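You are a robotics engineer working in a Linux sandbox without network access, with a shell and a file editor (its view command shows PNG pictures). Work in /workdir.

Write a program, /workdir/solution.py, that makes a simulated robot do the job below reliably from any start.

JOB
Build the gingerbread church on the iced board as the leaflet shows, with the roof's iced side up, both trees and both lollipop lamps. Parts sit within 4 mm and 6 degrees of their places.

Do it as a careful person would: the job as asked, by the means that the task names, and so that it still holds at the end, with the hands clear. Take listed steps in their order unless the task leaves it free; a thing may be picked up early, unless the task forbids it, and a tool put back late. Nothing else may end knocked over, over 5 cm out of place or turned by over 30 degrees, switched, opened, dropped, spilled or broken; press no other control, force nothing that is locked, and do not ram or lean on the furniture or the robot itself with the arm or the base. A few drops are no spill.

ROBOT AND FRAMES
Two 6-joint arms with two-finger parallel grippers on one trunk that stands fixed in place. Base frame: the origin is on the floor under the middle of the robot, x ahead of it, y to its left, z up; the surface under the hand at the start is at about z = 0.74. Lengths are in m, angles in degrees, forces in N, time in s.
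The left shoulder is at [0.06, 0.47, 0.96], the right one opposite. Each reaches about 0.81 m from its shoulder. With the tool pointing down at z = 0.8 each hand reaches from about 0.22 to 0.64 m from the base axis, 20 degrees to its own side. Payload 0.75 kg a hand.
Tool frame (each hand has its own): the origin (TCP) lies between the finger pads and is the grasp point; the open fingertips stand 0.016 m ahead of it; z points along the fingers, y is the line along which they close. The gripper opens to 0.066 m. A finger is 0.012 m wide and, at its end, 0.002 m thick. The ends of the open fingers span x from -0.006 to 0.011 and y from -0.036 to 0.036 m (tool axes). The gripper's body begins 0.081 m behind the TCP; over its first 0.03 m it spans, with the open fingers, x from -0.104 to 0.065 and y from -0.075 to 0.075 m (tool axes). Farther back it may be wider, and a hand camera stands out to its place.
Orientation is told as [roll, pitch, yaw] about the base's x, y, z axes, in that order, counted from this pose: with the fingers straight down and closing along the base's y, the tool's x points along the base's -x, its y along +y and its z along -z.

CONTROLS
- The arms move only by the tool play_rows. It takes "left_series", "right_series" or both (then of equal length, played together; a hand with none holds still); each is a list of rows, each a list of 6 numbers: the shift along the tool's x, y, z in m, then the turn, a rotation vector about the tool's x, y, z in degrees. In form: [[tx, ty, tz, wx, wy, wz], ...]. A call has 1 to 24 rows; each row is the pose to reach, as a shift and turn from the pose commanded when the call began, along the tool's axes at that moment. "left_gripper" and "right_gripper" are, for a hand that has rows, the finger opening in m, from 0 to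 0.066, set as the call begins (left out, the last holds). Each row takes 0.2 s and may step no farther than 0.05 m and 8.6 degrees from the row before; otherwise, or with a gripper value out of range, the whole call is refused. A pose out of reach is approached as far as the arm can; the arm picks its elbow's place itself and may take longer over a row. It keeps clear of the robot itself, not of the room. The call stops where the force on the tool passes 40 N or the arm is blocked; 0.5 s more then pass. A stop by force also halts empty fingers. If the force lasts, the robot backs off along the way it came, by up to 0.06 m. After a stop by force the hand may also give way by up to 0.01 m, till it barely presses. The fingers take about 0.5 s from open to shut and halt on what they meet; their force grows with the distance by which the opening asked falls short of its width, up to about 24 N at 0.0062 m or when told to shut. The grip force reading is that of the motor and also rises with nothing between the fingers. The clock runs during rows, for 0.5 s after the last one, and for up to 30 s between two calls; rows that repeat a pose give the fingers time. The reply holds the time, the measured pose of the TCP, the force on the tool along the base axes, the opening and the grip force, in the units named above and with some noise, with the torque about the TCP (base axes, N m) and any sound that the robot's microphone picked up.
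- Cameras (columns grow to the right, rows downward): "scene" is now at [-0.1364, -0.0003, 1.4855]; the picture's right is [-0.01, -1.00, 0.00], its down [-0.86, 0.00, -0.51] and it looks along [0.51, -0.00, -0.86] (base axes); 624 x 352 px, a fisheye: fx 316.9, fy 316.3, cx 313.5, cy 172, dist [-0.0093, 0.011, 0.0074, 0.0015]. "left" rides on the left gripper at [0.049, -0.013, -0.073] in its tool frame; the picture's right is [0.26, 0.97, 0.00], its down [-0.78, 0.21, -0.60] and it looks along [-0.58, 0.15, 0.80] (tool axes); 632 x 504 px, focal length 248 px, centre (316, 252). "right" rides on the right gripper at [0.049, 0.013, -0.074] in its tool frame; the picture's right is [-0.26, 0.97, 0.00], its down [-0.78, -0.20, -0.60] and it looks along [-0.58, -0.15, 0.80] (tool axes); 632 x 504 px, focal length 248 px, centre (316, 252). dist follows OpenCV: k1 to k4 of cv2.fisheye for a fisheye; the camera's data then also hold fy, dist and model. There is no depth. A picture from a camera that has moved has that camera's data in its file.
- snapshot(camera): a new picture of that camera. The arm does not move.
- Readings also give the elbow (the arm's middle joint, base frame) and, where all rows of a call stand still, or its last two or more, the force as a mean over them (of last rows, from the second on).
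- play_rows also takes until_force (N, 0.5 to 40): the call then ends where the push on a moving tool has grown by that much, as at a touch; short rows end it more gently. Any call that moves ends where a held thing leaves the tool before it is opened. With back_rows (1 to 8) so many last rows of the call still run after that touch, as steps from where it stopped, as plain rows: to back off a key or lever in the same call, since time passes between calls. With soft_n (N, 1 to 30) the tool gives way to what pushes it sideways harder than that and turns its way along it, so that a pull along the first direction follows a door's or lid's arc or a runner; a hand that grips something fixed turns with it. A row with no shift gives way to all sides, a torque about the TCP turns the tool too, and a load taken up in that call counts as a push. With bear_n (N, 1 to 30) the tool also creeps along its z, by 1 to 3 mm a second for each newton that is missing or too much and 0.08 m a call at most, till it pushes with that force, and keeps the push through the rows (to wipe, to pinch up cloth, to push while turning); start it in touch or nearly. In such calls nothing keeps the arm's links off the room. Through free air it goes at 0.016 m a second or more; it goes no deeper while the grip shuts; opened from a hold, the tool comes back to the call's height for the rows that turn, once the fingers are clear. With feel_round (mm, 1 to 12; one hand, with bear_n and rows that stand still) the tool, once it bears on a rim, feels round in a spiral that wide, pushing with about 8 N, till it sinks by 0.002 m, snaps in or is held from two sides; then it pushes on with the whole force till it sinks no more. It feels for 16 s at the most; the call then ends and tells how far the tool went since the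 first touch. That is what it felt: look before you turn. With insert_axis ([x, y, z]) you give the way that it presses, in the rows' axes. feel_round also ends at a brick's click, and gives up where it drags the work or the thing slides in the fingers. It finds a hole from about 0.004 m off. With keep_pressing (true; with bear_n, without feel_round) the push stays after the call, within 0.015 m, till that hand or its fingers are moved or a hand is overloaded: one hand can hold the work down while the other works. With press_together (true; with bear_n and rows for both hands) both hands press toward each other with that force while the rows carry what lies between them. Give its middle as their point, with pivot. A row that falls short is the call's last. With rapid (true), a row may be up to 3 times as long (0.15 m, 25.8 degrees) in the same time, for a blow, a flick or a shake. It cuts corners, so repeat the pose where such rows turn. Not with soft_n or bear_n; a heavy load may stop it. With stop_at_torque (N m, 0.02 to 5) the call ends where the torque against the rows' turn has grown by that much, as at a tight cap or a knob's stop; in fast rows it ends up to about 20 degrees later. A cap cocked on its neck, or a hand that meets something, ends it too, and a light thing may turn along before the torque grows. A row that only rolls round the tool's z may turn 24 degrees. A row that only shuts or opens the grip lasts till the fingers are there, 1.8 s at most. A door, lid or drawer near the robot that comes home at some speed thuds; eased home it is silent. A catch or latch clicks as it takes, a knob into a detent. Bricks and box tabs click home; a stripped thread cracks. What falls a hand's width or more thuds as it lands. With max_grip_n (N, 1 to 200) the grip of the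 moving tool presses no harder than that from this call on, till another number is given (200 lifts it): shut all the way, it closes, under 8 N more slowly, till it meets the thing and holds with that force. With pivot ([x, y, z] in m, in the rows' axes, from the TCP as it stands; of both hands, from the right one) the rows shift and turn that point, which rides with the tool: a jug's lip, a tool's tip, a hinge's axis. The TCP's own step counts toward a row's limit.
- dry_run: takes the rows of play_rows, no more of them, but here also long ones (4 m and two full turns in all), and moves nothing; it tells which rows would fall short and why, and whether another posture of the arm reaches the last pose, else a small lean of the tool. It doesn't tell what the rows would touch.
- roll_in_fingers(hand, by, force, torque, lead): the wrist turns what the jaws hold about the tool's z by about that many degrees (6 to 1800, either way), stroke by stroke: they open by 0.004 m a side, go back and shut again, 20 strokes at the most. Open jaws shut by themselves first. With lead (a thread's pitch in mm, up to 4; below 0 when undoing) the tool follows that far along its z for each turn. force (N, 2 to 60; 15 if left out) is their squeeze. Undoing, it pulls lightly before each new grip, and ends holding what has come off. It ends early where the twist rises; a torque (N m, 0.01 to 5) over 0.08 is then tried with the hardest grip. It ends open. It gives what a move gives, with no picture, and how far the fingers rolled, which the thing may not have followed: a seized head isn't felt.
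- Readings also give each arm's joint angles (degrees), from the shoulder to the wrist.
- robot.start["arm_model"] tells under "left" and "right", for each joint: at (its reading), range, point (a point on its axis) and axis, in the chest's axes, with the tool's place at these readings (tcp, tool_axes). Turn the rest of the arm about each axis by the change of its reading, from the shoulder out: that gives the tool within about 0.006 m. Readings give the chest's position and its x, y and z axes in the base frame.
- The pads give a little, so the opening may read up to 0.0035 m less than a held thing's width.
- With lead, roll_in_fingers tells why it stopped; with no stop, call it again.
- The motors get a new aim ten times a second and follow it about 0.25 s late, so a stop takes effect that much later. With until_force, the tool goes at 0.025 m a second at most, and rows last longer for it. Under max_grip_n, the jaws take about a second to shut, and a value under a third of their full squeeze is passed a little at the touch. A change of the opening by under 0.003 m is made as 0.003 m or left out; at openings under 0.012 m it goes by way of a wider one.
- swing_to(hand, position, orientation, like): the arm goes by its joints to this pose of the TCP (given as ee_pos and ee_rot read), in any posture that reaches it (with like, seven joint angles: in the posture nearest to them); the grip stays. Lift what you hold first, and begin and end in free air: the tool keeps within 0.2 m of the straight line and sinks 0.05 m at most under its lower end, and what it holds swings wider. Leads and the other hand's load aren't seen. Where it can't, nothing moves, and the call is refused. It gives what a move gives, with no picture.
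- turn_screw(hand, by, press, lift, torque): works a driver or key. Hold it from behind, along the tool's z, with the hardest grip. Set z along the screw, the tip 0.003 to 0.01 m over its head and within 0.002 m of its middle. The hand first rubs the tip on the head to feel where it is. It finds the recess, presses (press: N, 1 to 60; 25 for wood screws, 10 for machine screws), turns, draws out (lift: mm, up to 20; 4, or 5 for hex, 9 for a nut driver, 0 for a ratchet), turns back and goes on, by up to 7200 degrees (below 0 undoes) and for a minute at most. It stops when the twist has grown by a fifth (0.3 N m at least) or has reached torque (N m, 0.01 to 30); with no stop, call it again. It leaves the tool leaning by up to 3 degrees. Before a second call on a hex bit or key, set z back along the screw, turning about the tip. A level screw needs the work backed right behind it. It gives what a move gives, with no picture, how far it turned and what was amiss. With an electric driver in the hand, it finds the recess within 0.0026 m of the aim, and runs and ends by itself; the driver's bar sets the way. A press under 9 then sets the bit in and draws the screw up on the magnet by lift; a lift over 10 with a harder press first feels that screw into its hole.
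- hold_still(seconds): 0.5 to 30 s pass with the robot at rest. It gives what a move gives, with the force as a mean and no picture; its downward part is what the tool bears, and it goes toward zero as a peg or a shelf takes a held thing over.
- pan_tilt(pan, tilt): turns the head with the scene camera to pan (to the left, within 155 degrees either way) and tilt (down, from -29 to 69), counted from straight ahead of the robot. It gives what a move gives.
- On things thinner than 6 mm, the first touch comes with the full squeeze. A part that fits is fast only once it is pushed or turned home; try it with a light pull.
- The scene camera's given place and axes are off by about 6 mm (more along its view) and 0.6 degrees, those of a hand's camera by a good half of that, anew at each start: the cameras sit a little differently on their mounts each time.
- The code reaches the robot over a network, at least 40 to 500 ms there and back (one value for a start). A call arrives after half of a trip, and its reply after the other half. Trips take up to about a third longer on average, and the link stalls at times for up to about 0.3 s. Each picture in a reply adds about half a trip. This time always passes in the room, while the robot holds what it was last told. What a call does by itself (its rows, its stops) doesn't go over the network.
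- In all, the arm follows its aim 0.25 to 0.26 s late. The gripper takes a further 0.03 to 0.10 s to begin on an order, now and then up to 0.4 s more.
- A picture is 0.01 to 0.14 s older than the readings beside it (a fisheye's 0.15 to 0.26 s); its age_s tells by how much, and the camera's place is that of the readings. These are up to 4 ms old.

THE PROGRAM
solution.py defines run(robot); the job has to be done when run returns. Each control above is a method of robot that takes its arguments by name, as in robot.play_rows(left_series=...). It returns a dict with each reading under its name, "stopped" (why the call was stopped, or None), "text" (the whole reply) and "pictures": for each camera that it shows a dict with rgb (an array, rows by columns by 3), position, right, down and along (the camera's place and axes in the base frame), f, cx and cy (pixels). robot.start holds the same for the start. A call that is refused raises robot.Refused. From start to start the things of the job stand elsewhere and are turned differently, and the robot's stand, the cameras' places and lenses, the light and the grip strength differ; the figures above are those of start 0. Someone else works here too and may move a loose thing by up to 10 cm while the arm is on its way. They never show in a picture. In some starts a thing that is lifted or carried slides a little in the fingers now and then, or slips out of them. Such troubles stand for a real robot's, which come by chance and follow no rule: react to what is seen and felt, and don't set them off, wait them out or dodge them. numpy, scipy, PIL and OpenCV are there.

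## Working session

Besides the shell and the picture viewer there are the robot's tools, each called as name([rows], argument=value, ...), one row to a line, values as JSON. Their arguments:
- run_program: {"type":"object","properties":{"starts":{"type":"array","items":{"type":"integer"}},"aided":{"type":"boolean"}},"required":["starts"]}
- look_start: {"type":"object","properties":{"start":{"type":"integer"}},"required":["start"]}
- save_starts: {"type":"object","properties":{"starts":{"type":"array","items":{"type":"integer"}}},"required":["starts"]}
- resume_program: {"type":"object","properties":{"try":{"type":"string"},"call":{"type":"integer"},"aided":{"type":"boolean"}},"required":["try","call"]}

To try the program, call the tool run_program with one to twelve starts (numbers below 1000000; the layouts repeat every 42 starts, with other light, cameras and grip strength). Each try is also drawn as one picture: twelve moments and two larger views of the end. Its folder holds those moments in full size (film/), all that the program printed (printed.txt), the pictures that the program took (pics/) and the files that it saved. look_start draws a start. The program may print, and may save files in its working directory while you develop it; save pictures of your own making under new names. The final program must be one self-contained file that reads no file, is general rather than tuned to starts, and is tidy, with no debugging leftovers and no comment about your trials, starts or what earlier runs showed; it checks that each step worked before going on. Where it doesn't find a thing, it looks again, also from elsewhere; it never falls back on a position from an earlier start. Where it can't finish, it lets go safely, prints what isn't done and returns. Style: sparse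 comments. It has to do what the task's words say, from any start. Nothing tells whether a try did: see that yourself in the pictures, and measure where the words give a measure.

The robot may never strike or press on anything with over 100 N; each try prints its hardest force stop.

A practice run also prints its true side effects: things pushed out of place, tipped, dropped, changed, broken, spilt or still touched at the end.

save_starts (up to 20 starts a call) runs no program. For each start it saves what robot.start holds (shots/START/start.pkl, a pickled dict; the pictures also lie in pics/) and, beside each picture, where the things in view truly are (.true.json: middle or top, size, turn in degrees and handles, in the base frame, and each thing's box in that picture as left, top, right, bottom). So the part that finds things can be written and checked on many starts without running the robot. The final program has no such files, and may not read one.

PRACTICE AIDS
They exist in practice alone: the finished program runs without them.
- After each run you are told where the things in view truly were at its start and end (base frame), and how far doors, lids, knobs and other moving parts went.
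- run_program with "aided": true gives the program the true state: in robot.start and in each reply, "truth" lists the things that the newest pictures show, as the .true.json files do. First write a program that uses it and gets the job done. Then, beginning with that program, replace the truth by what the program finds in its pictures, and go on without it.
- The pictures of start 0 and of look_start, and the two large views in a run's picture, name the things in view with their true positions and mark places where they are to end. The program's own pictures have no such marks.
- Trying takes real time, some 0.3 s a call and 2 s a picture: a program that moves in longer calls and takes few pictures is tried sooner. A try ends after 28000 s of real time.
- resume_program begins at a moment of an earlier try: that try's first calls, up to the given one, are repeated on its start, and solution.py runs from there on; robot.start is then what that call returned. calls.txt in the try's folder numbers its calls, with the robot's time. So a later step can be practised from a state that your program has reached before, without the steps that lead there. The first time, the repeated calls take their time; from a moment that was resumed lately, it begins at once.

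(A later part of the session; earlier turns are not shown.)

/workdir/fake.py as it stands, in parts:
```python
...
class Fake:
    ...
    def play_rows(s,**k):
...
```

```bash
cd /workdir && cat src/i_plan.py src/f_hand.py
```

```text
# ---------------------------------------------------------------- grasps and hand-overs

SPINS = [turn('z', a) for a in range(0, 360, 15)]
SYMMETRIES = {'roof panel': [EYE], 'cap': SPINS[::6], 'spire': SPINS, 'lollipop': SPINS,
              'candy cane': SPINS + [S @ turn('x', 180) for S in SPINS]}
# Where round things may be held: height on the axis, width, cost.
BARRELS = {'lollipop': [(58, 17.8, 0), (40, 4.1, 0.8), (28, 4.1, 0.8), (18, 4.1, 1), (9, 4.1, 2)],
           'spire': [(74, 17, 0), (55, 22.5, 0.6), (40, 28.4, 0.6), (25, 34.3, 0.6), (7, 39.2, 0.5)],
           'candy cane': [(z, 11.8, z / 40) for z in (0, 15, 30, 45)]}
# Where plates may be held by their edges: x, z, width.
EDGES = {'gable': [(53.3, 46, 19.3)], 'nave wall': [(64.3, 25, 11.2)], 'lower tree half': [(0, 5, 51.8)],
         'upper tree half': [(0, 5, 51.8)], 'lower tower wall': [(0, 72, 32.6), (28.8, 72, 10.2)],
         'upper tower wall': [(0, 53, 32.6), (28.8, 53, 10.2)], 'cross': [(0, 23.5, 27.6), (0, 10, 8.2), (0, 33, 8.2)]}
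PAD = np.array([(x, 0, z) for x in (-1, 3, 7) for z in (-6, -1, 4, 9, 14)]) * MM
BACK_OFF, ROOM_TO_GRASP, ROOM_TO_LET_GO = 45, 16, 9


def symmetries(kind):
    return np.array(SYMMETRIES.get(kind, SPINS[::12]))


def face_grasps(shape, sides):
    run, pitch = np.arange(-110, 110), min(10, shape.radius / MM / 6)
    for tilt, offset in itertools.product(range(-120, 121, 15), np.arange(-7, 8) * pitch):
        start = moved(EYE, shape.middle) @ turn('y', tilt) @ DOWN @ shift(offset)
        inside = shape.distance(apply(start, np.outer(run, [0, 0, MM]))) < 0
        for depth, side in itertools.product((-6, 3, 12) if inside.any() else (), sides):
            G = start @ shift(z=run[inside.argmax()] + depth) @ side @ shift(-3)
            cover = np.mean(shape.distance(apply(G, PAD)) < 0)
            if cover > 0.45:
                yield G, 6, 6 * (1 - cover) ** 2 + abs(G[0, 3]) / (50 * MM) + abs(tilt) / 150


def edge_grasps(kind):
    for (x, z, width), angle, side in itertools.product(EDGES.get(kind, ()), range(0, 360, 15), (90, -90)):
        for reach in (5, 13.8) if kind == 'cross' else (13.8,) if 45 <= angle % 180 <= 135 else ():
            G = shift(x, 0, z) @ turn('x', angle) @ DOWN @ turn('z', side) @ shift(-3, 0, -reach)
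            yield G, width, (0.6 + reach / 15 if kind == 'cross' else 4) + abs(angle % 180 - 90) / 100


def round_grasps(kind):
    for (height, width, cost), tilt, reach in itertools.product(BARRELS[kind], range(-135, 136, 15), (1, 6, 10, 12.5)):
        yield shift(z=height) @ turn('y', tilt) @ DOWN @ shift(-3, 0, -reach), width, cost + (reach / 11) ** 3 / 2 + abs(tilt) / 150


def cap_grasps():
    for tilt, offset, reach in itertools.product(range(-75, 76, 15), (-20, -10, 0, 10, 20), (8, 12)):
        yield shift(offset, 0, 2.5) @ turn('y', tilt) @ DOWN @ shift(-3, 0, -reach), 58, abs(offset) / 25 + abs(tilt) / 100
    for spin, tilt, side in itertools.product((0, 45), (-20, 0, 20), SPINS[::12]):
        yield turn('z', spin) @ shift(0, 23.3, 9) @ turn('y', tilt) @ DOWN @ side @ shift(-3, 0, -12.5), 6, 2


@functools.cache
def grasps(kind):
    """Tool poses in the part's frame, the widths held, and costs."""
    shape = SHAPES[kind]
    found = (round_grasps(kind) if kind in BARRELS else cap_grasps() if kind == 'cap' else
             [*face_grasps(shape, SPINS[::12] if kind == 'roof panel' else [EYE]), *edge_grasps(kind)])
    found = [(G, width, cost) for G, width, cost in found if shape.clearance(gripper_skin(round(width) + 2), G, 3) > -0.3]
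    if kind in BARRELS:
        found = [(G, width, cost) for G, width, cost in found for skin in [gripper_skin(opened(kind, width, ROOM_TO_LET_GO))]
                 if all(shape.clearance(skin, G @ shift(z=-back), 3) > 2 for back in (10, 20, 30, 40))]
    return [np.array(column) for column in zip(*found)]


def gripper_balls(G, widths):
    """A rough hull of the gripper at each grasp: centres and radii."""
    balls = np.array([(x, e * y, z, r) for x, y, z, r in ((3, 3, 8, 4), (2, 5, -8, 9), (0, 14, -45, 20), (0, 52, -92, 24))
                      for e in (1, -1)] + [(0, 0, -110, 36), (-70, 0, -115, 30), (46, 0, -86, 17), (0, 0, -170, 34)], float)
    centres = balls[:, :3] + widths[:, None, None] / 2 * np.outer(np.r_[[1, -1] * 3, [0] * 6], [0, 1, 0])
    return (centres @ G[:, :3, :3].transpose(0, 2, 1) + G[:, None, :3, 3] / MM).astype(np.float32), balls[:, 3]


def pair_costs(kind, G, widths, H, other_widths):
    """For each grasp G and each grasp H: a cost of holding both at once, and which symmetry H takes for it."""
    (A, radii), stride = gripper_balls(G, widths), 3 if kind in BARRELS else 1
    S = symmetries(kind)[::stride]
    room = np.full((len(S), len(G), len(H)), 40, np.float32)
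    for s, turned in enumerate(S):
        B = gripper_balls(turned @ H, other_widths)[0]
        for a, b in itertools.product(range(len(radii)), repeat=2):
            squares = dot(A[:, a], A[:, a])[:, None] + dot(B[:, b], B[:, b]) - 2 * A[:, a] @ B[:, b].T
            np.minimum(room[s], np.sqrt(np.abs(squares)) - radii[a] - radii[b], out=room[s])
    # Fingers that point at each other from left and right suit the two arms best.
    cosine = np.einsum('ai,sbi->sab', G[:, :3, 2], (S[:, None] @ H)[..., :3, 2])
    costs = np.where(room > 7, 3 + 16 / np.maximum(room, 7) + 1.5 * np.abs(cosine + 0.3), np.inf)
    return costs.min(0).astype(np.float32), (stride * costs.argmin(0)).astype(np.int8)


@functools.cache
def all_pair_costs(kind):
    return pair_costs(kind, *grasps(kind)[:2], *grasps(kind)[:2])


def reach_cost(hand, ways):
    """Of a series of tool poses (first axis) that the arm is to pass in straight lines."""
    q, margin = hand.solve(ways)
    margin = np.where(np.abs(q - q[0]).max((0, -1)) < 50 * DEG, margin.min(0), -1)
    return np.where(margin > 2, (np.maximum(22 - margin, 0) / 12) ** 2, np.inf)


def opened(kind, width, room):
    """The opening around a width; a finger that goes into a slot has little room."""
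    in_slot = kind.endswith(('wall', 'gable')) and width > 6
    return min(round(width) + (min(room, 5) if in_slot else room), Hand.WIDE)


class Stage:
    """The ways to hold a part where it is picked up or set down; clearance is checked only on demand."""

    def __init__(self, hands, poses, extras, G, widths, openings, lift, obstacles):
        self.hands, self.poses, self.widths, self.openings, self.obstacles = hands, poses, widths, openings, obstacles
        T = poses[:, None] @ G
        self.ways = np.array([T, T @ shift(z=-15), T @ shift(z=-BACK_OFF), *(shift(z=lift * t) @ T for t in (0.15, 0.5, 1))])
        self.options = np.array([[reach_cost(hand, ways) for ways in self.ways.swapaxes(0, 1)] for hand in hands]) + extras
        self.costs, self.chosen = self.options.min(1), {}

    def check(self, h, g):
        hand, options = self.hands[h], self.options[h, :, g]
        order = np.argsort(options)[:np.isfinite(options).sum()]
        centres, radii = gripper_balls(self.ways[0, order, g], np.full(len(order), self.openings[g]))
        room = self.obstacles.distance(centres.reshape(-1, 3) * MM, 36 * MM).reshape(-1, len(radii)) / MM
        self.costs[h, g], self.chosen[h, g] = np.inf, None
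        for s in order[(room > 0.7 * radii).all(1)][:12]:
            least = 7
            for k, q in enumerate(hand.solve(self.ways[:, s, g])[0]):
                skin = hand.skin(q, self.openings[g] if k < 3 else self.widths[g], loaded=False)
                least = min(least, self.obstacles.clearance(skin, reach=7))
                cost = options[s] + (7 - least) ** 2 / 15 + 8 * max(0.8 - least, 0)
                if least < -0.8 or cost > self.costs[h, g] - 0.2:
                    break
            else:
                self.costs[h, g], self.chosen[h, g] = cost, self.poses[s]

    def settle(self, rest):
        """Checks the cheapest holds, given the cost of the rest of the way, until the best one is sure."""
        while True:
            h, g = np.unravel_index((self.costs + rest).argmin(), self.costs.shape)
            if (self.costs + rest)[h, g] == np.inf:
                return None
            if (h, g) in self.chosen:
                return h, g
            self.check(h, g)


class Planner(Sight):
    """Chooses the chain of grasps that takes a part to its place."""

    def meeting(self, kind, giver, G, width, H, other_width, obstacles):
        """A pose of the part in which the other hand can take it by H."""
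        taker = self.other(giver)
        for (A, a), (B, b) in itertools.permutations(((G, width), (H, other_width))):
            holding, coming = Obstacles(gripper(A, a)), gripper_skin(opened(kind, b, ROOM_TO_GRASP))
            if any(holding.clearance(coming, B @ shift(z=-back), 12) < 3.5 + back / 6 for back in (0, 20, BACK_OFF)):
                return None
        T = np.tile(EYE, (2500, 1, 1))
        T[:, :3, :3] = Rotation.from_quat(self.rng.standard_normal((len(T), 4))).as_matrix()
        T[:, :3, 3] = self.rng.uniform([0.3, -0.12, 0.9], [0.42, 0.12, 1.08], (len(T), 3))
        cost = 6 * T[:, 2, 3] + sum(reach_cost(hand, np.array([T @ K, T @ K @ shift(z=-BACK_OFF)]))
                                    for hand, K in ((giver, G), (taker, H)))
        for k in np.argsort(cost)[:min(25, np.isfinite(cost).sum())]:
            postures = [(hand, hand.solve(T[k] @ np.array([K, K @ shift(z=-BACK_OFF)]))[0]) for hand, K in ((giver, G), (taker, H))]
            skins = [np.concatenate([hand.skin(q, Hand.WIDE, False) for q in qs]) for hand, qs in postures]
            arms = [Obstacles([link for q in qs for link in hand.arm(q)]) for hand, qs in postures]
            if all(o.clearance(skin) > 22 for o, skin in zip([obstacles] * 3 + arms, [placed_skin(SHAPES[kind].skin, T[k])] + skins + skins[::-1])):
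                return T[k]
        return None

    def picking(self, part, G, widths, costs, lift):
        upright = turn('z', np.arctan2(part.pose[2, 1], part.pose[2, 0]) / DEG * (part.kind in BARRELS))
        openings = [opened(part.kind, w, ROOM_TO_LET_GO) for w in widths]
        return Stage(self.hands, part.pose @ upright @ symmetries(part.kind), costs, G, widths, openings, lift, self.obstacles([part]))

    def plan(self, part, goal):
        """Returns the holds (hand, grasp, width, the part's pose when taken) and the part's pose relative to its target."""
        kind, holder = part.kind, next((hand for hand in self.hands if hand.held is part), None)
        G, widths, costs = grasps(kind)
        costs = costs + min(goal.setbacks, 1.5) * np.random.default_rng(goal.setbacks).random(len(costs))
        pairs, turns = all_pair_costs(kind)
        if holder:
            row = pair_costs(kind, inv(part.local)[None], np.array([holder.width]), G, widths)
            G, widths, costs = np.r_[G, [inv(part.local)]], np.r_[widths, holder.width], np.r_[costs, 0]
            pairs, turns = np.pad(np.r_[pairs, row[0]], ((0, 0), (0, 1)), constant_values=np.inf), np.r_[turns, row[1]]
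        obstacles, S, target = self.obstacles([part]), symmetries(kind), self.board.pose @ goal.target()
        openings = [opened(kind, w, ROOM_TO_LET_GO) for w in widths]
        releases = np.array([R @ turned for R, _ in goal.releases for turned in S])
        place = Stage(self.hands, target @ releases, np.repeat([c for _, c in goal.releases], len(S))[:, None] + 2 * costs, G,
                      widths, openings, goal.hover, obstacles)
        pick = self.picking(part, G, widths, 0.7 * costs, 40)
        if holder:
            first = self.hands.index(holder), len(G) - 1
            pick.costs[:] = np.inf
            pick.costs[first], pick.chosen[first] = 0, part.pose
        pairs, meetings = np.array([pairs + 0.7 * costs] * 2, np.float32), {}
        for _ in range(150):
            chain = cheapest_chain(pick, pairs, place)
            if not chain:
                break
            steps = [(h, a, b) for (h, a), (_, b) in zip(chain, chain[1:])]
            for h, a, b in set(steps) - set(meetings):
                meetings[h, a, b] = self.meeting(kind, self.hands[h], G[a], widths[a], S[turns[a, b]] @ G[b], widths[b], obstacles)
                if meetings[h, a, b] is None:
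                    alike = [(norm(G[:, :3, 3] - G[k, :3, 3]) < 11 * MM) & (norm(G[:, :3, :3] - G[k, :3, :3]).max(1) < 0.1)
                             for k in (a, b)]
                    pairs[h] += 0.4 * np.outer(*alike)
                    pairs[h, a, b] = np.inf
            if all(meetings[step] is not None for step in steps):
                (h, g), twist = chain[0], inv(part.pose) @ pick.chosen[chain[0]]
                holds = [(self.hands[h], twist @ G[g], widths[g], part.pose)]
                for h, a, b in steps:
                    at, twist = meetings[h, a, b] @ inv(twist), twist @ S[turns[a, b]]
                    holds.append((self.hands[1 - h], twist @ G[b], widths[b], at))
                return holds, inv(target) @ place.chosen[chain[-1]] @ inv(twist)
        raise Failed('no way to carry the ' + kind)


def cheapest_chain(pick, pairs, place):
    """The (hand, grasp) pairs from picking to placing, with at most three hand-overs."""
    def spread_out(costs, matrices):
        stages = [costs]
        for _ in range(3):
            stages.append(np.array([(c[c < np.inf, None] + m[c < np.inf]).min(0, initial=np.inf)
                                    for c, m in zip(stages[-1], matrices)])[::-1])
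        return np.array(stages)

    while True:
        arrivals = spread_out(pick.costs.astype(np.float32), pairs)
        last = place.settle(arrivals.min(0))
        if not last:
            return None
        chain = [last]
        for before in arrivals[:arrivals[:, last[0], last[1]].argmin()][::-1]:
            h, g = 1 - chain[0][0], chain[0][1]
            chain.insert(0, (h, (before[h] + pairs[h, :, g]).argmin()))
        if chain[0] in pick.chosen:
            return chain
        pick.check(*chain[0])
        pick.settle(spread_out(place.costs.astype(np.float32), pairs[::-1].transpose(0, 2, 1)).min(0))


# ---------------------------------------------------------------- the leaflet

class Goal:
    """A place on the board. `gates` are the heights (top, bottom) above the release between which the way is tight."""

    def __init__(self, kind, at, gates, supports=(), releases=((EYE, 0),)):
        self.kind, self.at, self.gates, self.supports, self.releases = kind, at, gates, supports, releases
        self.hover, self.part, self.setbacks = gates[0][0] + 13, None, 0
        self.play, self.nudges, self.askew = (5, 8, 0.7) if kind == 'lollipop' else (0.8, 3, 0.9)
        self.lag = 1.8 if supports and kind != 'cross' else 3

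    def ahead(self, height):
        """The gates that a part at this height has not yet passed."""
        return [(top, bottom) for top, bottom in self.gates if height > bottom - 3.5 or not bottom]

    def miss(self, at=None):
        """How far the part is from its place, as a share of what is allowed."""
        off, middle = inv(self.at if at is None else at) @ self.part.local, self.part.shape.middle
        degrees = np.arccos(min(off[2, 2], 1)) / DEG if self.kind in BARRELS else apart(off, EYE)[1]
        return max(norm(apply(off, middle) - middle) / (4 * MM), degrees / 6)

    def crooked(self):
        """Whether the part stands off in a way that putting it in anew would mend."""
        return self.miss() > self.askew and all(g.part for g in self.supports) and self.miss(self.target()) > 0.5

    def target(self, lift=0):
        """The place on the board, shifted and turned to suit where the supports really stand."""
        rows, offsets = [[0, 0, 2 * MM]], [0]
        for support in self.supports:
            point = apply(inv(support.at), self.at[:3, 3] + [0, 0, lift * MM]) * [1, 0, 1]
            nominal = apply(support.at, point)
            x, y, _ = nominal - self.at[:3, 3]
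            rows += [[1, 0, -y], [0, 1, x]]
            offsets += list(apply(support.part.local, point) - nominal)[:2]
        x, y, yaw = np.linalg.lstsq(np.array(rows), np.array(offsets))[0]
        return pose((turn('z', yaw / DEG) @ self.at)[:3, :3], self.at[:3, 3] + [x, y, 0])


def leaflet():
    across, tower, nave = turn('z', 90), shift(TOWER_U, AXIS_V), shift(NAVE_U, AXIS_V)
    gables = [Goal('gable', shift(u, AXIS_V) @ across, [(8, 0)]) for u in GABLE_U]
    naves = [Goal('nave wall', nave @ shift(y=v), [(76, 68), (41, 33), (0, 0)], gables) for v in (40, -40)]
    lower = [Goal('lower tower wall', tower @ shift(u) @ across, [(8, 0)]) for u in (20, -20)]
    upper = [Goal('upper tower wall', tower @ shift(y=v), [(125, 125), (62, 62), (0, 0)], lower) for v in (20, -20)]
    roof = [Goal('roof panel', nave @ turn('z', a) @ shift(0, -54.3, 57.6) @ turn('x', -45) @ shift(y=-2.93), [(7, 0)], gables,
                 [(shift(0, 2.93, 0.5) @ turn('x', tilt) @ shift(y=-2.93), tilt / 5) for tilt in (1, 5, 9, 12, 15, 18)])
            for a in (180, 0)]
    cap = Goal('cap', tower @ shift(z=125.4), [(6, 0)], lower + upper)
    cane = Goal('candy cane', nave @ shift(z=117.3) @ turn('y', 90), [(4, 0)], gables,
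                [(shift(-rise), rise / 4) for rise in (0, 2, 4)])
    spire = Goal('spire', tower @ shift(z=130.7), [(8, 0)], [cap])
    cross = Goal('cross', tower @ shift(z=211.5), [(9, 0)], [spire], [(shift(z=3.5), 0)])
    trunks = [Goal('lower tree half', shift(u, FRONT_V), [(8, 0)]) for u in TREE_U]
    lamps = [Goal('lollipop', shift(u, FRONT_V), [(9, 0)], releases=[(shift(z=4.2), 0)]) for u in LAMP_U[::-1]]
    crowns = [Goal('upper tree half', trunk.at @ across, [(42, 42), (14, 0)], [trunk], [(shift(z=20), 0)]) for trunk in trunks]
    return [*gables, *naves, *lower, *upper, *roof, cap, cane, spire, cross, *trunks, *crowns, *lamps]


# ---------------------------------------------------------------- one arm

class Hand:
    """An arm with its calibration, its friction model and the pose last commanded."""

    RESIDUAL = spread(0.06, 0.35)
    WIDE = 66

    def __init__(self, world, side, reply):
        self.world, self.side = world, side
        self.joints = Joints(world, side)
        self.tool = Body(world, 'tool', self.joints, EYE, self.RESIDUAL)
        self.mount = inv(read_tool(reply, side)) @ read_camera(reply['pictures'][side])
        self.camera = Body(world, 'camera', self.tool, self.mount, spread(0.5, (3, 3, 5)))
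        self.joints.q = self.command = inverse(side, read_tool(reply, side))[0]
        self.held, self.width, self.opening, self.adrift = None, 0, self.WIDE, False
        # Per joint, how far the command leads it: a constant, dry friction, sag by weight, friction by weight.
        self.lead = np.array([[0] * 6, [0.33, 0.03, 0.22, 0.1, 0.12, 0.28], [0, 1.35, 1.15, 5.5, 3.3, 2], [0, 0.78, 0.2, 1.5, 0.5, 0]]).T * DEG
        self.lead_P = np.array([np.diag((0.15 * row + [0.05 * DEG, 0.05 * DEG, 0, 0]) ** 2) for row in self.lead])
        world.hands.append(self)

    @property
    def q(self):
        return self.joints.q + self.joints.local

    def read(self, tool):
        travel = apart(forward(self.side, self.joints.q), tool)
        self.joints.q = inverse(self.side, tool)[0]
        self.world.fade(self.tool, np.exp(-(travel[0] / 150 + travel[1] / 40)), self.RESIDUAL)

    def solve(self, T):
        return inverse(self.side, T @ inv(self.tool.local))

    def arm(self, q):
        return list(zip((UPPER_ARM_SHAPE, FOREARM_SHAPE), links(self.side, q)[1:]))

    def placed(self):
        return self.arm(self.q) + gripper(self.tool.pose, self.opening)

    def skin(self, q, opening=None, loaded=True):
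        frames = links(self.side, q)
        parts = [(UPPER_ARM_SHAPE.skin[5:], frames[1]), (FOREARM_SHAPE.skin, frames[2]),
                 (gripper_skin(round(opening or self.opening)), frames[5] @ self.tool.local)]
        if self.held and loaded:
            parts.append((self.held.shape.skin, frames[5] @ self.tool.local @ self.held.local))
        return np.concatenate([placed_skin(*p) for p in parts])

    def lead_terms(self, q, direction):
        load = weight_torques(self.side, q)
        return np.c_[np.ones(6), direction, load, direction * np.abs(load)]

    def learn(self, direction, travel):
        """Updates the friction model of the joints that have just slid to a stop."""
        self.lead_P[:, 0, 0] += (0.01 * DEG) ** 2
        for j in np.nonzero(direction * travel > 0.3 * DEG)[0]:
            h, P = self.lead_terms(self.joints.q, direction)[j], self.lead_P[j]
            gain = P @ h / (h @ P @ h + (0.2 * DEG) ** 2)
            self.lead[j] += gain * np.clip(self.command[j] - self.joints.q[j] - h @ self.lead[j], -0.4 * DEG, 0.4 * DEG)
            P -= np.outer(gain, h @ P)


def eased(count):
    """Progress from 0 to 1 in steps of at most 1 / count, slower at both ends."""
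    steps = np.r_[0.3, 0.65, np.ones(max(0, int(np.ceil(count - 2.05)))), 0.65, 0.3, 0.15] if count > 1 else np.array([0.6, 0.4])
    return np.cumsum(steps) / steps.sum()


def between(A, B, t):
    return pose(A[:3, :3] @ expm(t * logm(inv(A) @ B))[:3, :3], A[:3, 3] + t * (B[:3, 3] - A[:3, 3]))


class Motion:
    """Plays joint paths as rows and keeps the readings."""

    def __init__(self, robot):
        self.robot, self.world, self.reply = robot, World(), robot.start
        self.hands = [Hand(self.world, side, robot.start) for side in SIDES]

    def other(self, hand):
        return self.hands[hand is self.hands[0]]

    def note(self, reply):
        self.reply = reply
        for hand in self.hands:
            hand.read(read_tool(reply, hand.side))
            hand.opening = reply[hand.side + '_opening'] / MM

    def anchor(self, hand, q):
        """An absolute move, after which the commanded pose is known."""
        hand.command, hand.adrift = q + dot(hand.lead_terms(q, np.zeros(6)), hand.lead), True
        T = forward(hand.side, hand.command)
        angles = Rotation.from_matrix((T @ DOWN)[:3, :3]).as_euler('xyz', degrees=True)
        like = np.insert(q * READING_SIGN[hand.side] / DEG, 2, 0)
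        with contextlib.suppress(self.robot.Refused):
            self.note(self.robot.swing_to(hand=hand.side, position=T[:3, 3].tolist(), orientation=angles.tolist(), like=like.tolist()))
            hand.adrift = bool(self.reply['stopped'])

    def play(self, hand, commands, opening=None, **options):
        if opening is not None:
            options[hand.side + '_gripper'] = float(opening * MM)
        for k in range(0, len(commands), 24):
            chunk, origin = commands[k:k + 24], inv(forward(hand.side, hand.command))
            twists = [logm(origin @ forward(hand.side, q)) for q in chunk]
            rows = [np.r_[t[3:], t[:3] / DEG].tolist() for t in twists]
            try:
                self.note(self.robot.play_rows(**{hand.side + '_series': rows}, **options))
                trouble = self.reply['stopped'] or ('out of reach' if 'out of reach' in self.reply['text'] else None)
            except self.robot.Refused as refusal:
                trouble = str(refusal)
            if trouble:
                self.anchor(hand, hand.joints.q)
                raise Failed('the %s arm stopped: %s' % (hand.side, trouble))
            hand.command = chunk[-1]

    def follow(self, hand, path, hold=1, **options):
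        """Plays true joint angles, leading each joint by its sag and by its drag the way it is going."""
        path = np.array([hand.q, *path]) - hand.joints.local
        direction, commands, turning = np.zeros(6), [], path[0].copy()
        for k in range(1, len(path)):
            ahead = path[min(k + 1, len(path) - 1)] - path[k - 1]
            new = np.where(np.abs(ahead) > 0.02 * DEG, np.sign(ahead), direction)
            turning, direction = np.where(new != direction, path[k - 1], turning), new
            commands.append(path[k] + dot(hand.lead_terms(path[k], direction), hand.lead))
        self.play(hand, commands + commands[-1:] * hold, **options)
        hand.learn(direction, hand.joints.q - turning)

    def joint_path(self, hand, corners, pace):
        path = []
        for a, b in zip([hand.q] + corners, corners):
            poses = [forward(hand.side, a + t * (b - a)) for t in np.linspace(0, 1, 7)]
            mm, degrees = 6 * np.max([apart(A, B) for A, B in zip(poses, poses[1:])], axis=0)
            path += [a + t * (b - a) for t in eased(max(mm / pace, max(degrees, np.abs(b - a).max() / DEG) / 7))]
        return path

    def line_path(self, hand, A, B, pace):
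        mm, degrees = apart(A, B)
        path, margin = hand.solve(np.array([between(A, B, t) for t in eased(max(mm / pace, degrees / 4))]))
        if margin.min() < -5 or np.abs(np.diff([hand.q, *path], axis=0)).max() > 25 * DEG:
            raise Failed('a straight move is out of reach')
        return list(path)

    def line(self, hand, T, pace=12, **options):
        self.follow(hand, self.line_path(hand, hand.tool.pose, T, pace), **options)

    def sink(self, hand, mm):
        """Goes on straight down with the lead unchanged, which is steadier than a new move."""
        self.play(hand, list(hand.command - hand.q + self.line_path(hand, hand.tool.pose, shift(z=-mm) @ hand.tool.pose, 2)))

    def grip(self, hand, opening, rows=2, **options):
        self.play(hand, [hand.command] * rows, opening, **options)
```

```bash
cd /workdir && cat > solution.py <<'E'
def run(robot):
    r = robot.play_rows(left_series=[[0] * 6] * 2)
    print(r['left_opening'], r['left_gripper_force'], r['left_ft_force'], r.get('sound'))
    print(r['text'])
E
sed -n 40,48p runs/039_start28/calls.txt | cut -c1-250
```

```text
40 105.4 s play_rows
41 105.6 s snapshot
42 107.1 s play_rows
43 109.0 s play_rows
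44 111.3 s play_rows
45 113.8 s play_rows
46 116.5 s play_rows
47 124.2 s play_rows
48 125.8 s play_rows
```

resume_program(try="039_start28", call=44)

```text
start 28: the program ran to its end; ended at 112 s after 1 calls; force stops 0; side effects: none; picture: runs/043_start28/film.png
truly, at the start (base frame, m): iced cake board middle [0.489, 0.032, 0.751], turned -88.0 degrees; gingerbread gable middle [0.51, 0.43, 0.804], turned 0.0 degrees; nave wall middle [0.51, 0.296, 0.781], turned 0.0 degrees; roof panel middle [0.34, 0.43, 0.785], turned 0.0 degrees; tower wall middle [0.534, -0.166, 0.81], turned 2.0 degrees; tower wall middle [0.54, -0.299, 0.81], turned 2.0 degrees; cookie tree half middle [0.419, -0.17, 0.779], turned 2.0 degrees; cookie tree half middle [0.425, -0.304, 0.785], turned 2.0 degrees; lollipop middle [0.298, 0.191, 0.751], turned 145.0 degrees; gingerbread gable middle [0.51, 0.364, 0.804], turned 0.0 degrees; nave wall middle [0.51, 0.23, 0.781], turned 0.0 degrees; roof panel middle [0.34, 0.364, 0.785], turned 0.0 degrees; tower wall middle [0.537, -0.232, 0.81], turned 2.0 degrees; tower wall middle [0.543, -0.365, 0.81], turned 2.0 degrees; cookie tree half middle [0.422, -0.236, 0.779], turned 2.0 degrees; cookie tree half middle [0.428, -0.37, 0.785], turned 2.0 degrees
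truly, at the end (base frame, m): iced cake board middle [0.489, 0.032, 0.751], turned -88.0 degrees; gingerbread gable middle [0.51, 0.43, 0.804], turned 0.0 degrees; nave wall middle [0.51, 0.296, 0.781], turned 0.0 degrees; roof panel middle [0.34, 0.43, 0.785], turned 0.0 degrees; tower wall middle [0.534, -0.166, 0.81], turned 2.0 degrees; tower wall middle [0.54, -0.299, 0.81], turned 2.0 degrees; cookie tree half middle [0.419, -0.17, 0.779], turned 2.0 degrees; cookie tree half middle [0.425, -0.304, 0.785], turned 2.0 degrees; lollipop middle [0.298, 0.191, 0.751], turned 145.0 degrees; gingerbread gable middle [0.51, 0.364, 0.804], turned 0.0 degrees; nave wall middle [0.51, 0.23, 0.781], turned 0.0 degrees; roof panel middle [0.34, 0.364, 0.785], turned 0.0 degrees; tower wall middle [0.537, -0.232, 0.81], turned 2.0 degrees; tower wall middle [0.543, -0.365, 0.81], turned 2.0 degrees; cookie tree half middle [0.422, -0.236, 0.779], turned 2.0 degrees; cookie tree half middle [0.428, -0.37, 0.785], turned 2.0 degrees
0.0161 0.1 [1.1, -0.5, 2.1] None
clock: 112.4
left_ee_pos: [0.2933, 0.1779, 0.7629]
left_ee_rot: [-14.1, -1.0, -118.8]
left_ft_force: [1.1, -0.5, 2.1]
left_mean force: [0.76, -0.63, 2.06]
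left_torque: [0.09, -0.02, -0.03]
left_opening: 0.0161
left_gripper_force: 0.1
left_joint angles: [48.4, 33.5, 0.0, 103.9, 6.7, 55.8, -75.0]
left_elbow: [0.2031, 0.3089, 1.1771]
right_ee_pos: [0.3764, -0.4478, 1.0691]
right_ee_rot: [1.7, -2.9, 2.2]
right_ft_force: [1.8, 0.2, 0.7]
right_mean force: [1.98, 0.37, 0.46]
right_torque: [-0.04, -0.01, -0.03]
right_opening: 0.066
right_gripper_force: 0.0
right_joint angles: [3.0, -9.9, 0.0, 99.4, 1.6, 87.7, 0.6]
right_elbow: [0.0669, -0.47, 1.2659]
left joints allow a turn about the tool's z of: [100.0, -250.0]
chest position: [-0.0001, 0.0002, 0.9601]
chest axes: [[1.0, 0.0, 0.0], [0.0, 1.0, 0.0], [0.0, 0.0, 1.0]]
head pan, tilt: [0.0, 51.9]
```

```bash
cd /workdir && cat > solution.py <<'E'
def run(robot):
    for k in range(4):
        r = robot.play_rows(left_series=[[0] * 6] * 2, **(dict(left_gripper=0.0022, max_grip_n=200) if k == 0 else {}))
        print(r['left_opening'], r['left_gripper_force'], r['left_ft_force'], r.get('sound'))
    r = robot.play_rows(left_series=[[0, 0, -0.005 * k, 0, 0, 0] for k in range(1, 9)])
    print(r['left_opening'], r['left_gripper_force'], r['left_ft_force'], r.get('sound'))
E
```

```text
(no output)
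```

resume_program(try="039_start28", call=44)

```text
start 28: the program ran to its end; ended at 119 s after 5 calls; force stops 0; side effects: church lamp broken; church lamp is still touched; picture: runs/044_start28/film.png
truly, at the start (base frame, m): iced cake board middle [0.489, 0.032, 0.751], turned -88.0 degrees; gingerbread gable middle [0.51, 0.43, 0.804], turned 0.0 degrees; nave wall middle [0.51, 0.296, 0.781], turned 0.0 degrees; roof panel middle [0.34, 0.43, 0.785], turned 0.0 degrees; tower wall middle [0.534, -0.166, 0.81], turned 2.0 degrees; tower wall middle [0.54, -0.299, 0.81], turned 2.0 degrees; cookie tree half middle [0.419, -0.17, 0.779], turned 2.0 degrees; cookie tree half middle [0.425, -0.304, 0.785], turned 2.0 degrees; lollipop middle [0.298, 0.191, 0.751], turned 145.0 degrees; gingerbread gable middle [0.51, 0.364, 0.804], turned 0.0 degrees; nave wall middle [0.51, 0.23, 0.781], turned 0.0 degrees; roof panel middle [0.34, 0.364, 0.785], turned 0.0 degrees; tower wall middle [0.537, -0.232, 0.81], turned 2.0 degrees; tower wall middle [0.543, -0.365, 0.81], turned 2.0 degrees; cookie tree half middle [0.422, -0.236, 0.779], turned 2.0 degrees; cookie tree half middle [0.428, -0.37, 0.785], turned 2.0 degrees
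truly, at the end (base frame, m): iced cake board middle [0.489, 0.032, 0.751], turned -88.0 degrees; gingerbread gable middle [0.51, 0.43, 0.804], turned 0.0 degrees; nave wall middle [0.51, 0.296, 0.781], turned 0.0 degrees; roof panel middle [0.34, 0.43, 0.785], turned 0.0 degrees; tower wall middle [0.534, -0.166, 0.81], turned 2.0 degrees; tower wall middle [0.54, -0.299, 0.81], turned 2.0 degrees; cookie tree half middle [0.419, -0.17, 0.779], turned 2.0 degrees; cookie tree half middle [0.425, -0.304, 0.785], turned 2.0 degrees; lollipop middle [0.3, 0.189, 0.782], turned 145.0 degrees; gingerbread gable middle [0.51, 0.364, 0.804], turned 0.0 degrees; nave wall middle [0.51, 0.23, 0.781], turned 0.0 degrees; roof panel middle [0.34, 0.364, 0.785], turned 0.0 degrees; tower wall middle [0.537, -0.232, 0.81], turned 2.0 degrees; tower wall middle [0.543, -0.365, 0.81], turned 2.0 degrees; cookie tree half middle [0.422, -0.236, 0.779], turned 2.0 degrees; cookie tree half middle [0.428, -0.37, 0.785], turned 2.0 degrees
0.0021 32.1 [0.4, -0.5, 1.6] None
0.0021 32.2 [0.0, -0.3, 1.1] None
0.0021 31.8 [0.0, -0.4, 1.6] None
0.0021 31.8 [0.3, -0.2, 0.2] None
0.0021 31.7 [-0.7, 0.2, -3.5] None
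```

```bash
cd /workdir && cat > solution.py <<'E'
def run(robot):
    for k in range(3):
        r = robot.play_rows(left_series=[[0] * 6] * 2, **(dict(left_gripper=0.0032, max_grip_n=200) if k == 0 else {}))
        print(r['left_opening'], r['left_gripper_force'], r['left_ft_force'], r.get('sound'))
    r = robot.play_rows(left_series=[[0, 0, -0.005 * k, 0, 0, 0] for k in range(1, 9)])
    print(r['left_opening'], r['left_gripper_force'], r['left_ft_force'], r.get('sound'))
E
```

```text
(no output)
```

resume_program(try="039_start28", call=44)

```text
start 28: the program ran to its end; ended at 117 s after 4 calls; force stops 0; side effects: church lamp is still touched; picture: runs/045_start28/film.png
truly, at the start (base frame, m): iced cake board middle [0.489, 0.032, 0.751], turned -88.0 degrees; gingerbread gable middle [0.51, 0.43, 0.804], turned 0.0 degrees; nave wall middle [0.51, 0.296, 0.781], turned 0.0 degrees; roof panel middle [0.34, 0.43, 0.785], turned 0.0 degrees; tower wall middle [0.534, -0.166, 0.81], turned 2.0 degrees; tower wall middle [0.54, -0.299, 0.81], turned 2.0 degrees; cookie tree half middle [0.419, -0.17, 0.779], turned 2.0 degrees; cookie tree half middle [0.425, -0.304, 0.785], turned 2.0 degrees; lollipop middle [0.298, 0.191, 0.751], turned 145.0 degrees; gingerbread gable middle [0.51, 0.364, 0.804], turned 0.0 degrees; nave wall middle [0.51, 0.23, 0.781], turned 0.0 degrees; roof panel middle [0.34, 0.364, 0.785], turned 0.0 degrees; tower wall middle [0.537, -0.232, 0.81], turned 2.0 degrees; tower wall middle [0.543, -0.365, 0.81], turned 2.0 degrees; cookie tree half middle [0.422, -0.236, 0.779], turned 2.0 degrees; cookie tree half middle [0.428, -0.37, 0.785], turned 2.0 degrees
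truly, at the end (base frame, m): iced cake board middle [0.489, 0.032, 0.751], turned -88.0 degrees; gingerbread gable middle [0.51, 0.43, 0.804], turned 0.0 degrees; nave wall middle [0.509, 0.296, 0.781], turned 0.0 degrees; roof panel middle [0.34, 0.431, 0.785], turned 0.0 degrees; tower wall middle [0.534, -0.166, 0.81], turned 2.0 degrees; tower wall middle [0.54, -0.299, 0.81], turned 2.0 degrees; cookie tree half middle [0.419, -0.17, 0.779], turned 2.0 degrees; cookie tree half middle [0.425, -0.304, 0.785], turned 2.0 degrees; lollipop middle [0.297, 0.191, 0.78], turned 144.0 degrees; gingerbread gable middle [0.51, 0.364, 0.804], turned 0.0 degrees; nave wall middle [0.509, 0.23, 0.781], turned 0.0 degrees; roof panel middle [0.34, 0.365, 0.785], turned 0.0 degrees; tower wall middle [0.537, -0.232, 0.81], turned 2.0 degrees; tower wall middle [0.543, -0.365, 0.81], turned 2.0 degrees; cookie tree half middle [0.422, -0.236, 0.779], turned 2.0 degrees; cookie tree half middle [0.428, -0.37, 0.785], turned 2.0 degrees
0.0041 6.1 [3.0, -2.4, 4.3] None
0.0041 6.0 [3.3, -1.5, 6.2] None
0.0041 6.0 [2.8, -1.6, 5.3] None
0.0041 6.3 [-1.5, 0.3, -3.6] None
```

```bash
cd /workdir && cat > solution.py <<'E'
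def run(robot):
    for k in range(3):
        r = robot.play_rows(left_series=[[0] * 6] * 3, **(dict(left_gripper=0.0031, max_grip_n=8) if k == 0 else {}))
        print(r['left_opening'], r['left_gripper_force'], r['left_ft_force'], r.get('sound'))
    r = robot.play_rows(left_series=[[0, 0, -0.005 * k, 0, 0, 0] for k in range(1, 9)])
    print(r['left_opening'], r['left_gripper_force'], r['left_ft_force'], r.get('sound'))
E
```

```text
(no output)
```

resume_program(try="039_start28", call=44)

```text
start 28: the program ran to its end; ended at 119 s after 4 calls; force stops 0; side effects: church lamp broken; church lamp is still touched; picture: runs/046_start28/film.png
truly, at the start (base frame, m): iced cake board middle [0.489, 0.032, 0.751], turned -88.0 degrees; gingerbread gable middle [0.51, 0.43, 0.804], turned 0.0 degrees; nave wall middle [0.51, 0.296, 0.781], turned 0.0 degrees; roof panel middle [0.34, 0.43, 0.785], turned 0.0 degrees; tower wall middle [0.534, -0.166, 0.81], turned 2.0 degrees; tower wall middle [0.54, -0.299, 0.81], turned 2.0 degrees; cookie tree half middle [0.419, -0.17, 0.779], turned 2.0 degrees; cookie tree half middle [0.425, -0.304, 0.785], turned 2.0 degrees; lollipop middle [0.298, 0.191, 0.751], turned 145.0 degrees; gingerbread gable middle [0.51, 0.364, 0.804], turned 0.0 degrees; nave wall middle [0.51, 0.23, 0.781], turned 0.0 degrees; roof panel middle [0.34, 0.364, 0.785], turned 0.0 degrees; tower wall middle [0.537, -0.232, 0.81], turned 2.0 degrees; tower wall middle [0.543, -0.365, 0.81], turned 2.0 degrees; cookie tree half middle [0.422, -0.236, 0.779], turned 2.0 degrees; cookie tree half middle [0.428, -0.37, 0.785], turned 2.0 degrees
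truly, at the end (base frame, m): iced cake board middle [0.489, 0.032, 0.751], turned -88.0 degrees; gingerbread gable middle [0.51, 0.43, 0.804], turned 0.0 degrees; nave wall middle [0.51, 0.296, 0.781], turned 0.0 degrees; roof panel middle [0.34, 0.43, 0.785], turned 0.0 degrees; tower wall middle [0.534, -0.166, 0.81], turned 2.0 degrees; tower wall middle [0.54, -0.299, 0.81], turned 2.0 degrees; cookie tree half middle [0.419, -0.17, 0.779], turned 2.0 degrees; cookie tree half middle [0.425, -0.304, 0.785], turned 2.0 degrees; lollipop middle [0.297, 0.19, 0.781], turned 143.0 degrees; gingerbread gable middle [0.51, 0.364, 0.804], turned 0.0 degrees; nave wall middle [0.51, 0.23, 0.781], turned 0.0 degrees; roof panel middle [0.34, 0.364, 0.785], turned 0.0 degrees; tower wall middle [0.537, -0.232, 0.81], turned 2.0 degrees; tower wall middle [0.543, -0.365, 0.81], turned 2.0 degrees; cookie tree half middle [0.422, -0.236, 0.779], turned 2.0 degrees; cookie tree half middle [0.428, -0.37, 0.785], turned 2.0 degrees
0.0036 2.7 [2.5, -2.6, -0.4] None
0.0036 2.6 [2.6, -1.3, 0.6] None
0.0036 2.4 [2.3, -2.0, 1.9] None
0.0036 2.5 [0.1, 0.3, -4.0] None
```

```bash
cd /workdir && cat > solution.py <<'E'
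def run(robot):
    for k in range(3):
        r = robot.play_rows(left_series=[[0] * 6] * 3, **(dict(left_gripper=0.0030, max_grip_n=200) if k == 0 else {}))
        print(r['left_opening'], r['left_gripper_force'], r['left_ft_force'], r.get('sound'))
    r = robot.play_rows(left_series=[[0, 0, -0.005 * k, 0, 0, 0] for k in range(1, 9)])
    print(r['left_opening'], r['left_gripper_force'], r['left_ft_force'], r.get('sound'))
E
```

```text
(no output)
```

resume_program(try="039_start28", call=44)

```text
start 28: the program ran to its end; ended at 118 s after 4 calls; force stops 0; side effects: church lamp is still touched; picture: runs/047_start28/film.png
truly, at the start (base frame, m): iced cake board middle [0.489, 0.032, 0.751], turned -88.0 degrees; gingerbread gable middle [0.51, 0.43, 0.804], turned 0.0 degrees; nave wall middle [0.51, 0.296, 0.781], turned 0.0 degrees; roof panel middle [0.34, 0.43, 0.785], turned 0.0 degrees; tower wall middle [0.534, -0.166, 0.81], turned 2.0 degrees; tower wall middle [0.54, -0.299, 0.81], turned 2.0 degrees; cookie tree half middle [0.419, -0.17, 0.779], turned 2.0 degrees; cookie tree half middle [0.425, -0.304, 0.785], turned 2.0 degrees; lollipop middle [0.298, 0.191, 0.751], turned 145.0 degrees; gingerbread gable middle [0.51, 0.364, 0.804], turned 0.0 degrees; nave wall middle [0.51, 0.23, 0.781], turned 0.0 degrees; roof panel middle [0.34, 0.364, 0.785], turned 0.0 degrees; tower wall middle [0.537, -0.232, 0.81], turned 2.0 degrees; tower wall middle [0.543, -0.365, 0.81], turned 2.0 degrees; cookie tree half middle [0.422, -0.236, 0.779], turned 2.0 degrees; cookie tree half middle [0.428, -0.37, 0.785], turned 2.0 degrees
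truly, at the end (base frame, m): iced cake board middle [0.489, 0.032, 0.751], turned -88.0 degrees; gingerbread gable middle [0.51, 0.43, 0.804], turned 0.0 degrees; nave wall middle [0.509, 0.296, 0.781], turned 0.0 degrees; roof panel middle [0.34, 0.431, 0.785], turned 0.0 degrees; tower wall middle [0.534, -0.166, 0.81], turned 2.0 degrees; tower wall middle [0.54, -0.299, 0.81], turned 2.0 degrees; cookie tree half middle [0.419, -0.17, 0.779], turned 2.0 degrees; cookie tree half middle [0.425, -0.304, 0.785], turned 2.0 degrees; lollipop middle [0.297, 0.191, 0.78], turned 144.0 degrees; gingerbread gable middle [0.51, 0.364, 0.804], turned 0.0 degrees; nave wall middle [0.509, 0.23, 0.781], turned 0.0 degrees; roof panel middle [0.34, 0.365, 0.785], turned 0.0 degrees; tower wall middle [0.537, -0.232, 0.81], turned 2.0 degrees; tower wall middle [0.543, -0.365, 0.81], turned 2.0 degrees; cookie tree half middle [0.422, -0.236, 0.779], turned 2.0 degrees; cookie tree half middle [0.428, -0.37, 0.785], turned 2.0 degrees
0.0041 6.1 [3.0, -2.5, 4.3] None
0.0041 6.0 [3.3, -1.5, 6.2] None
0.0041 6.0 [2.7, -1.5, 5.2] None
0.0041 6.3 [-1.5, 0.3, -3.6] None
```

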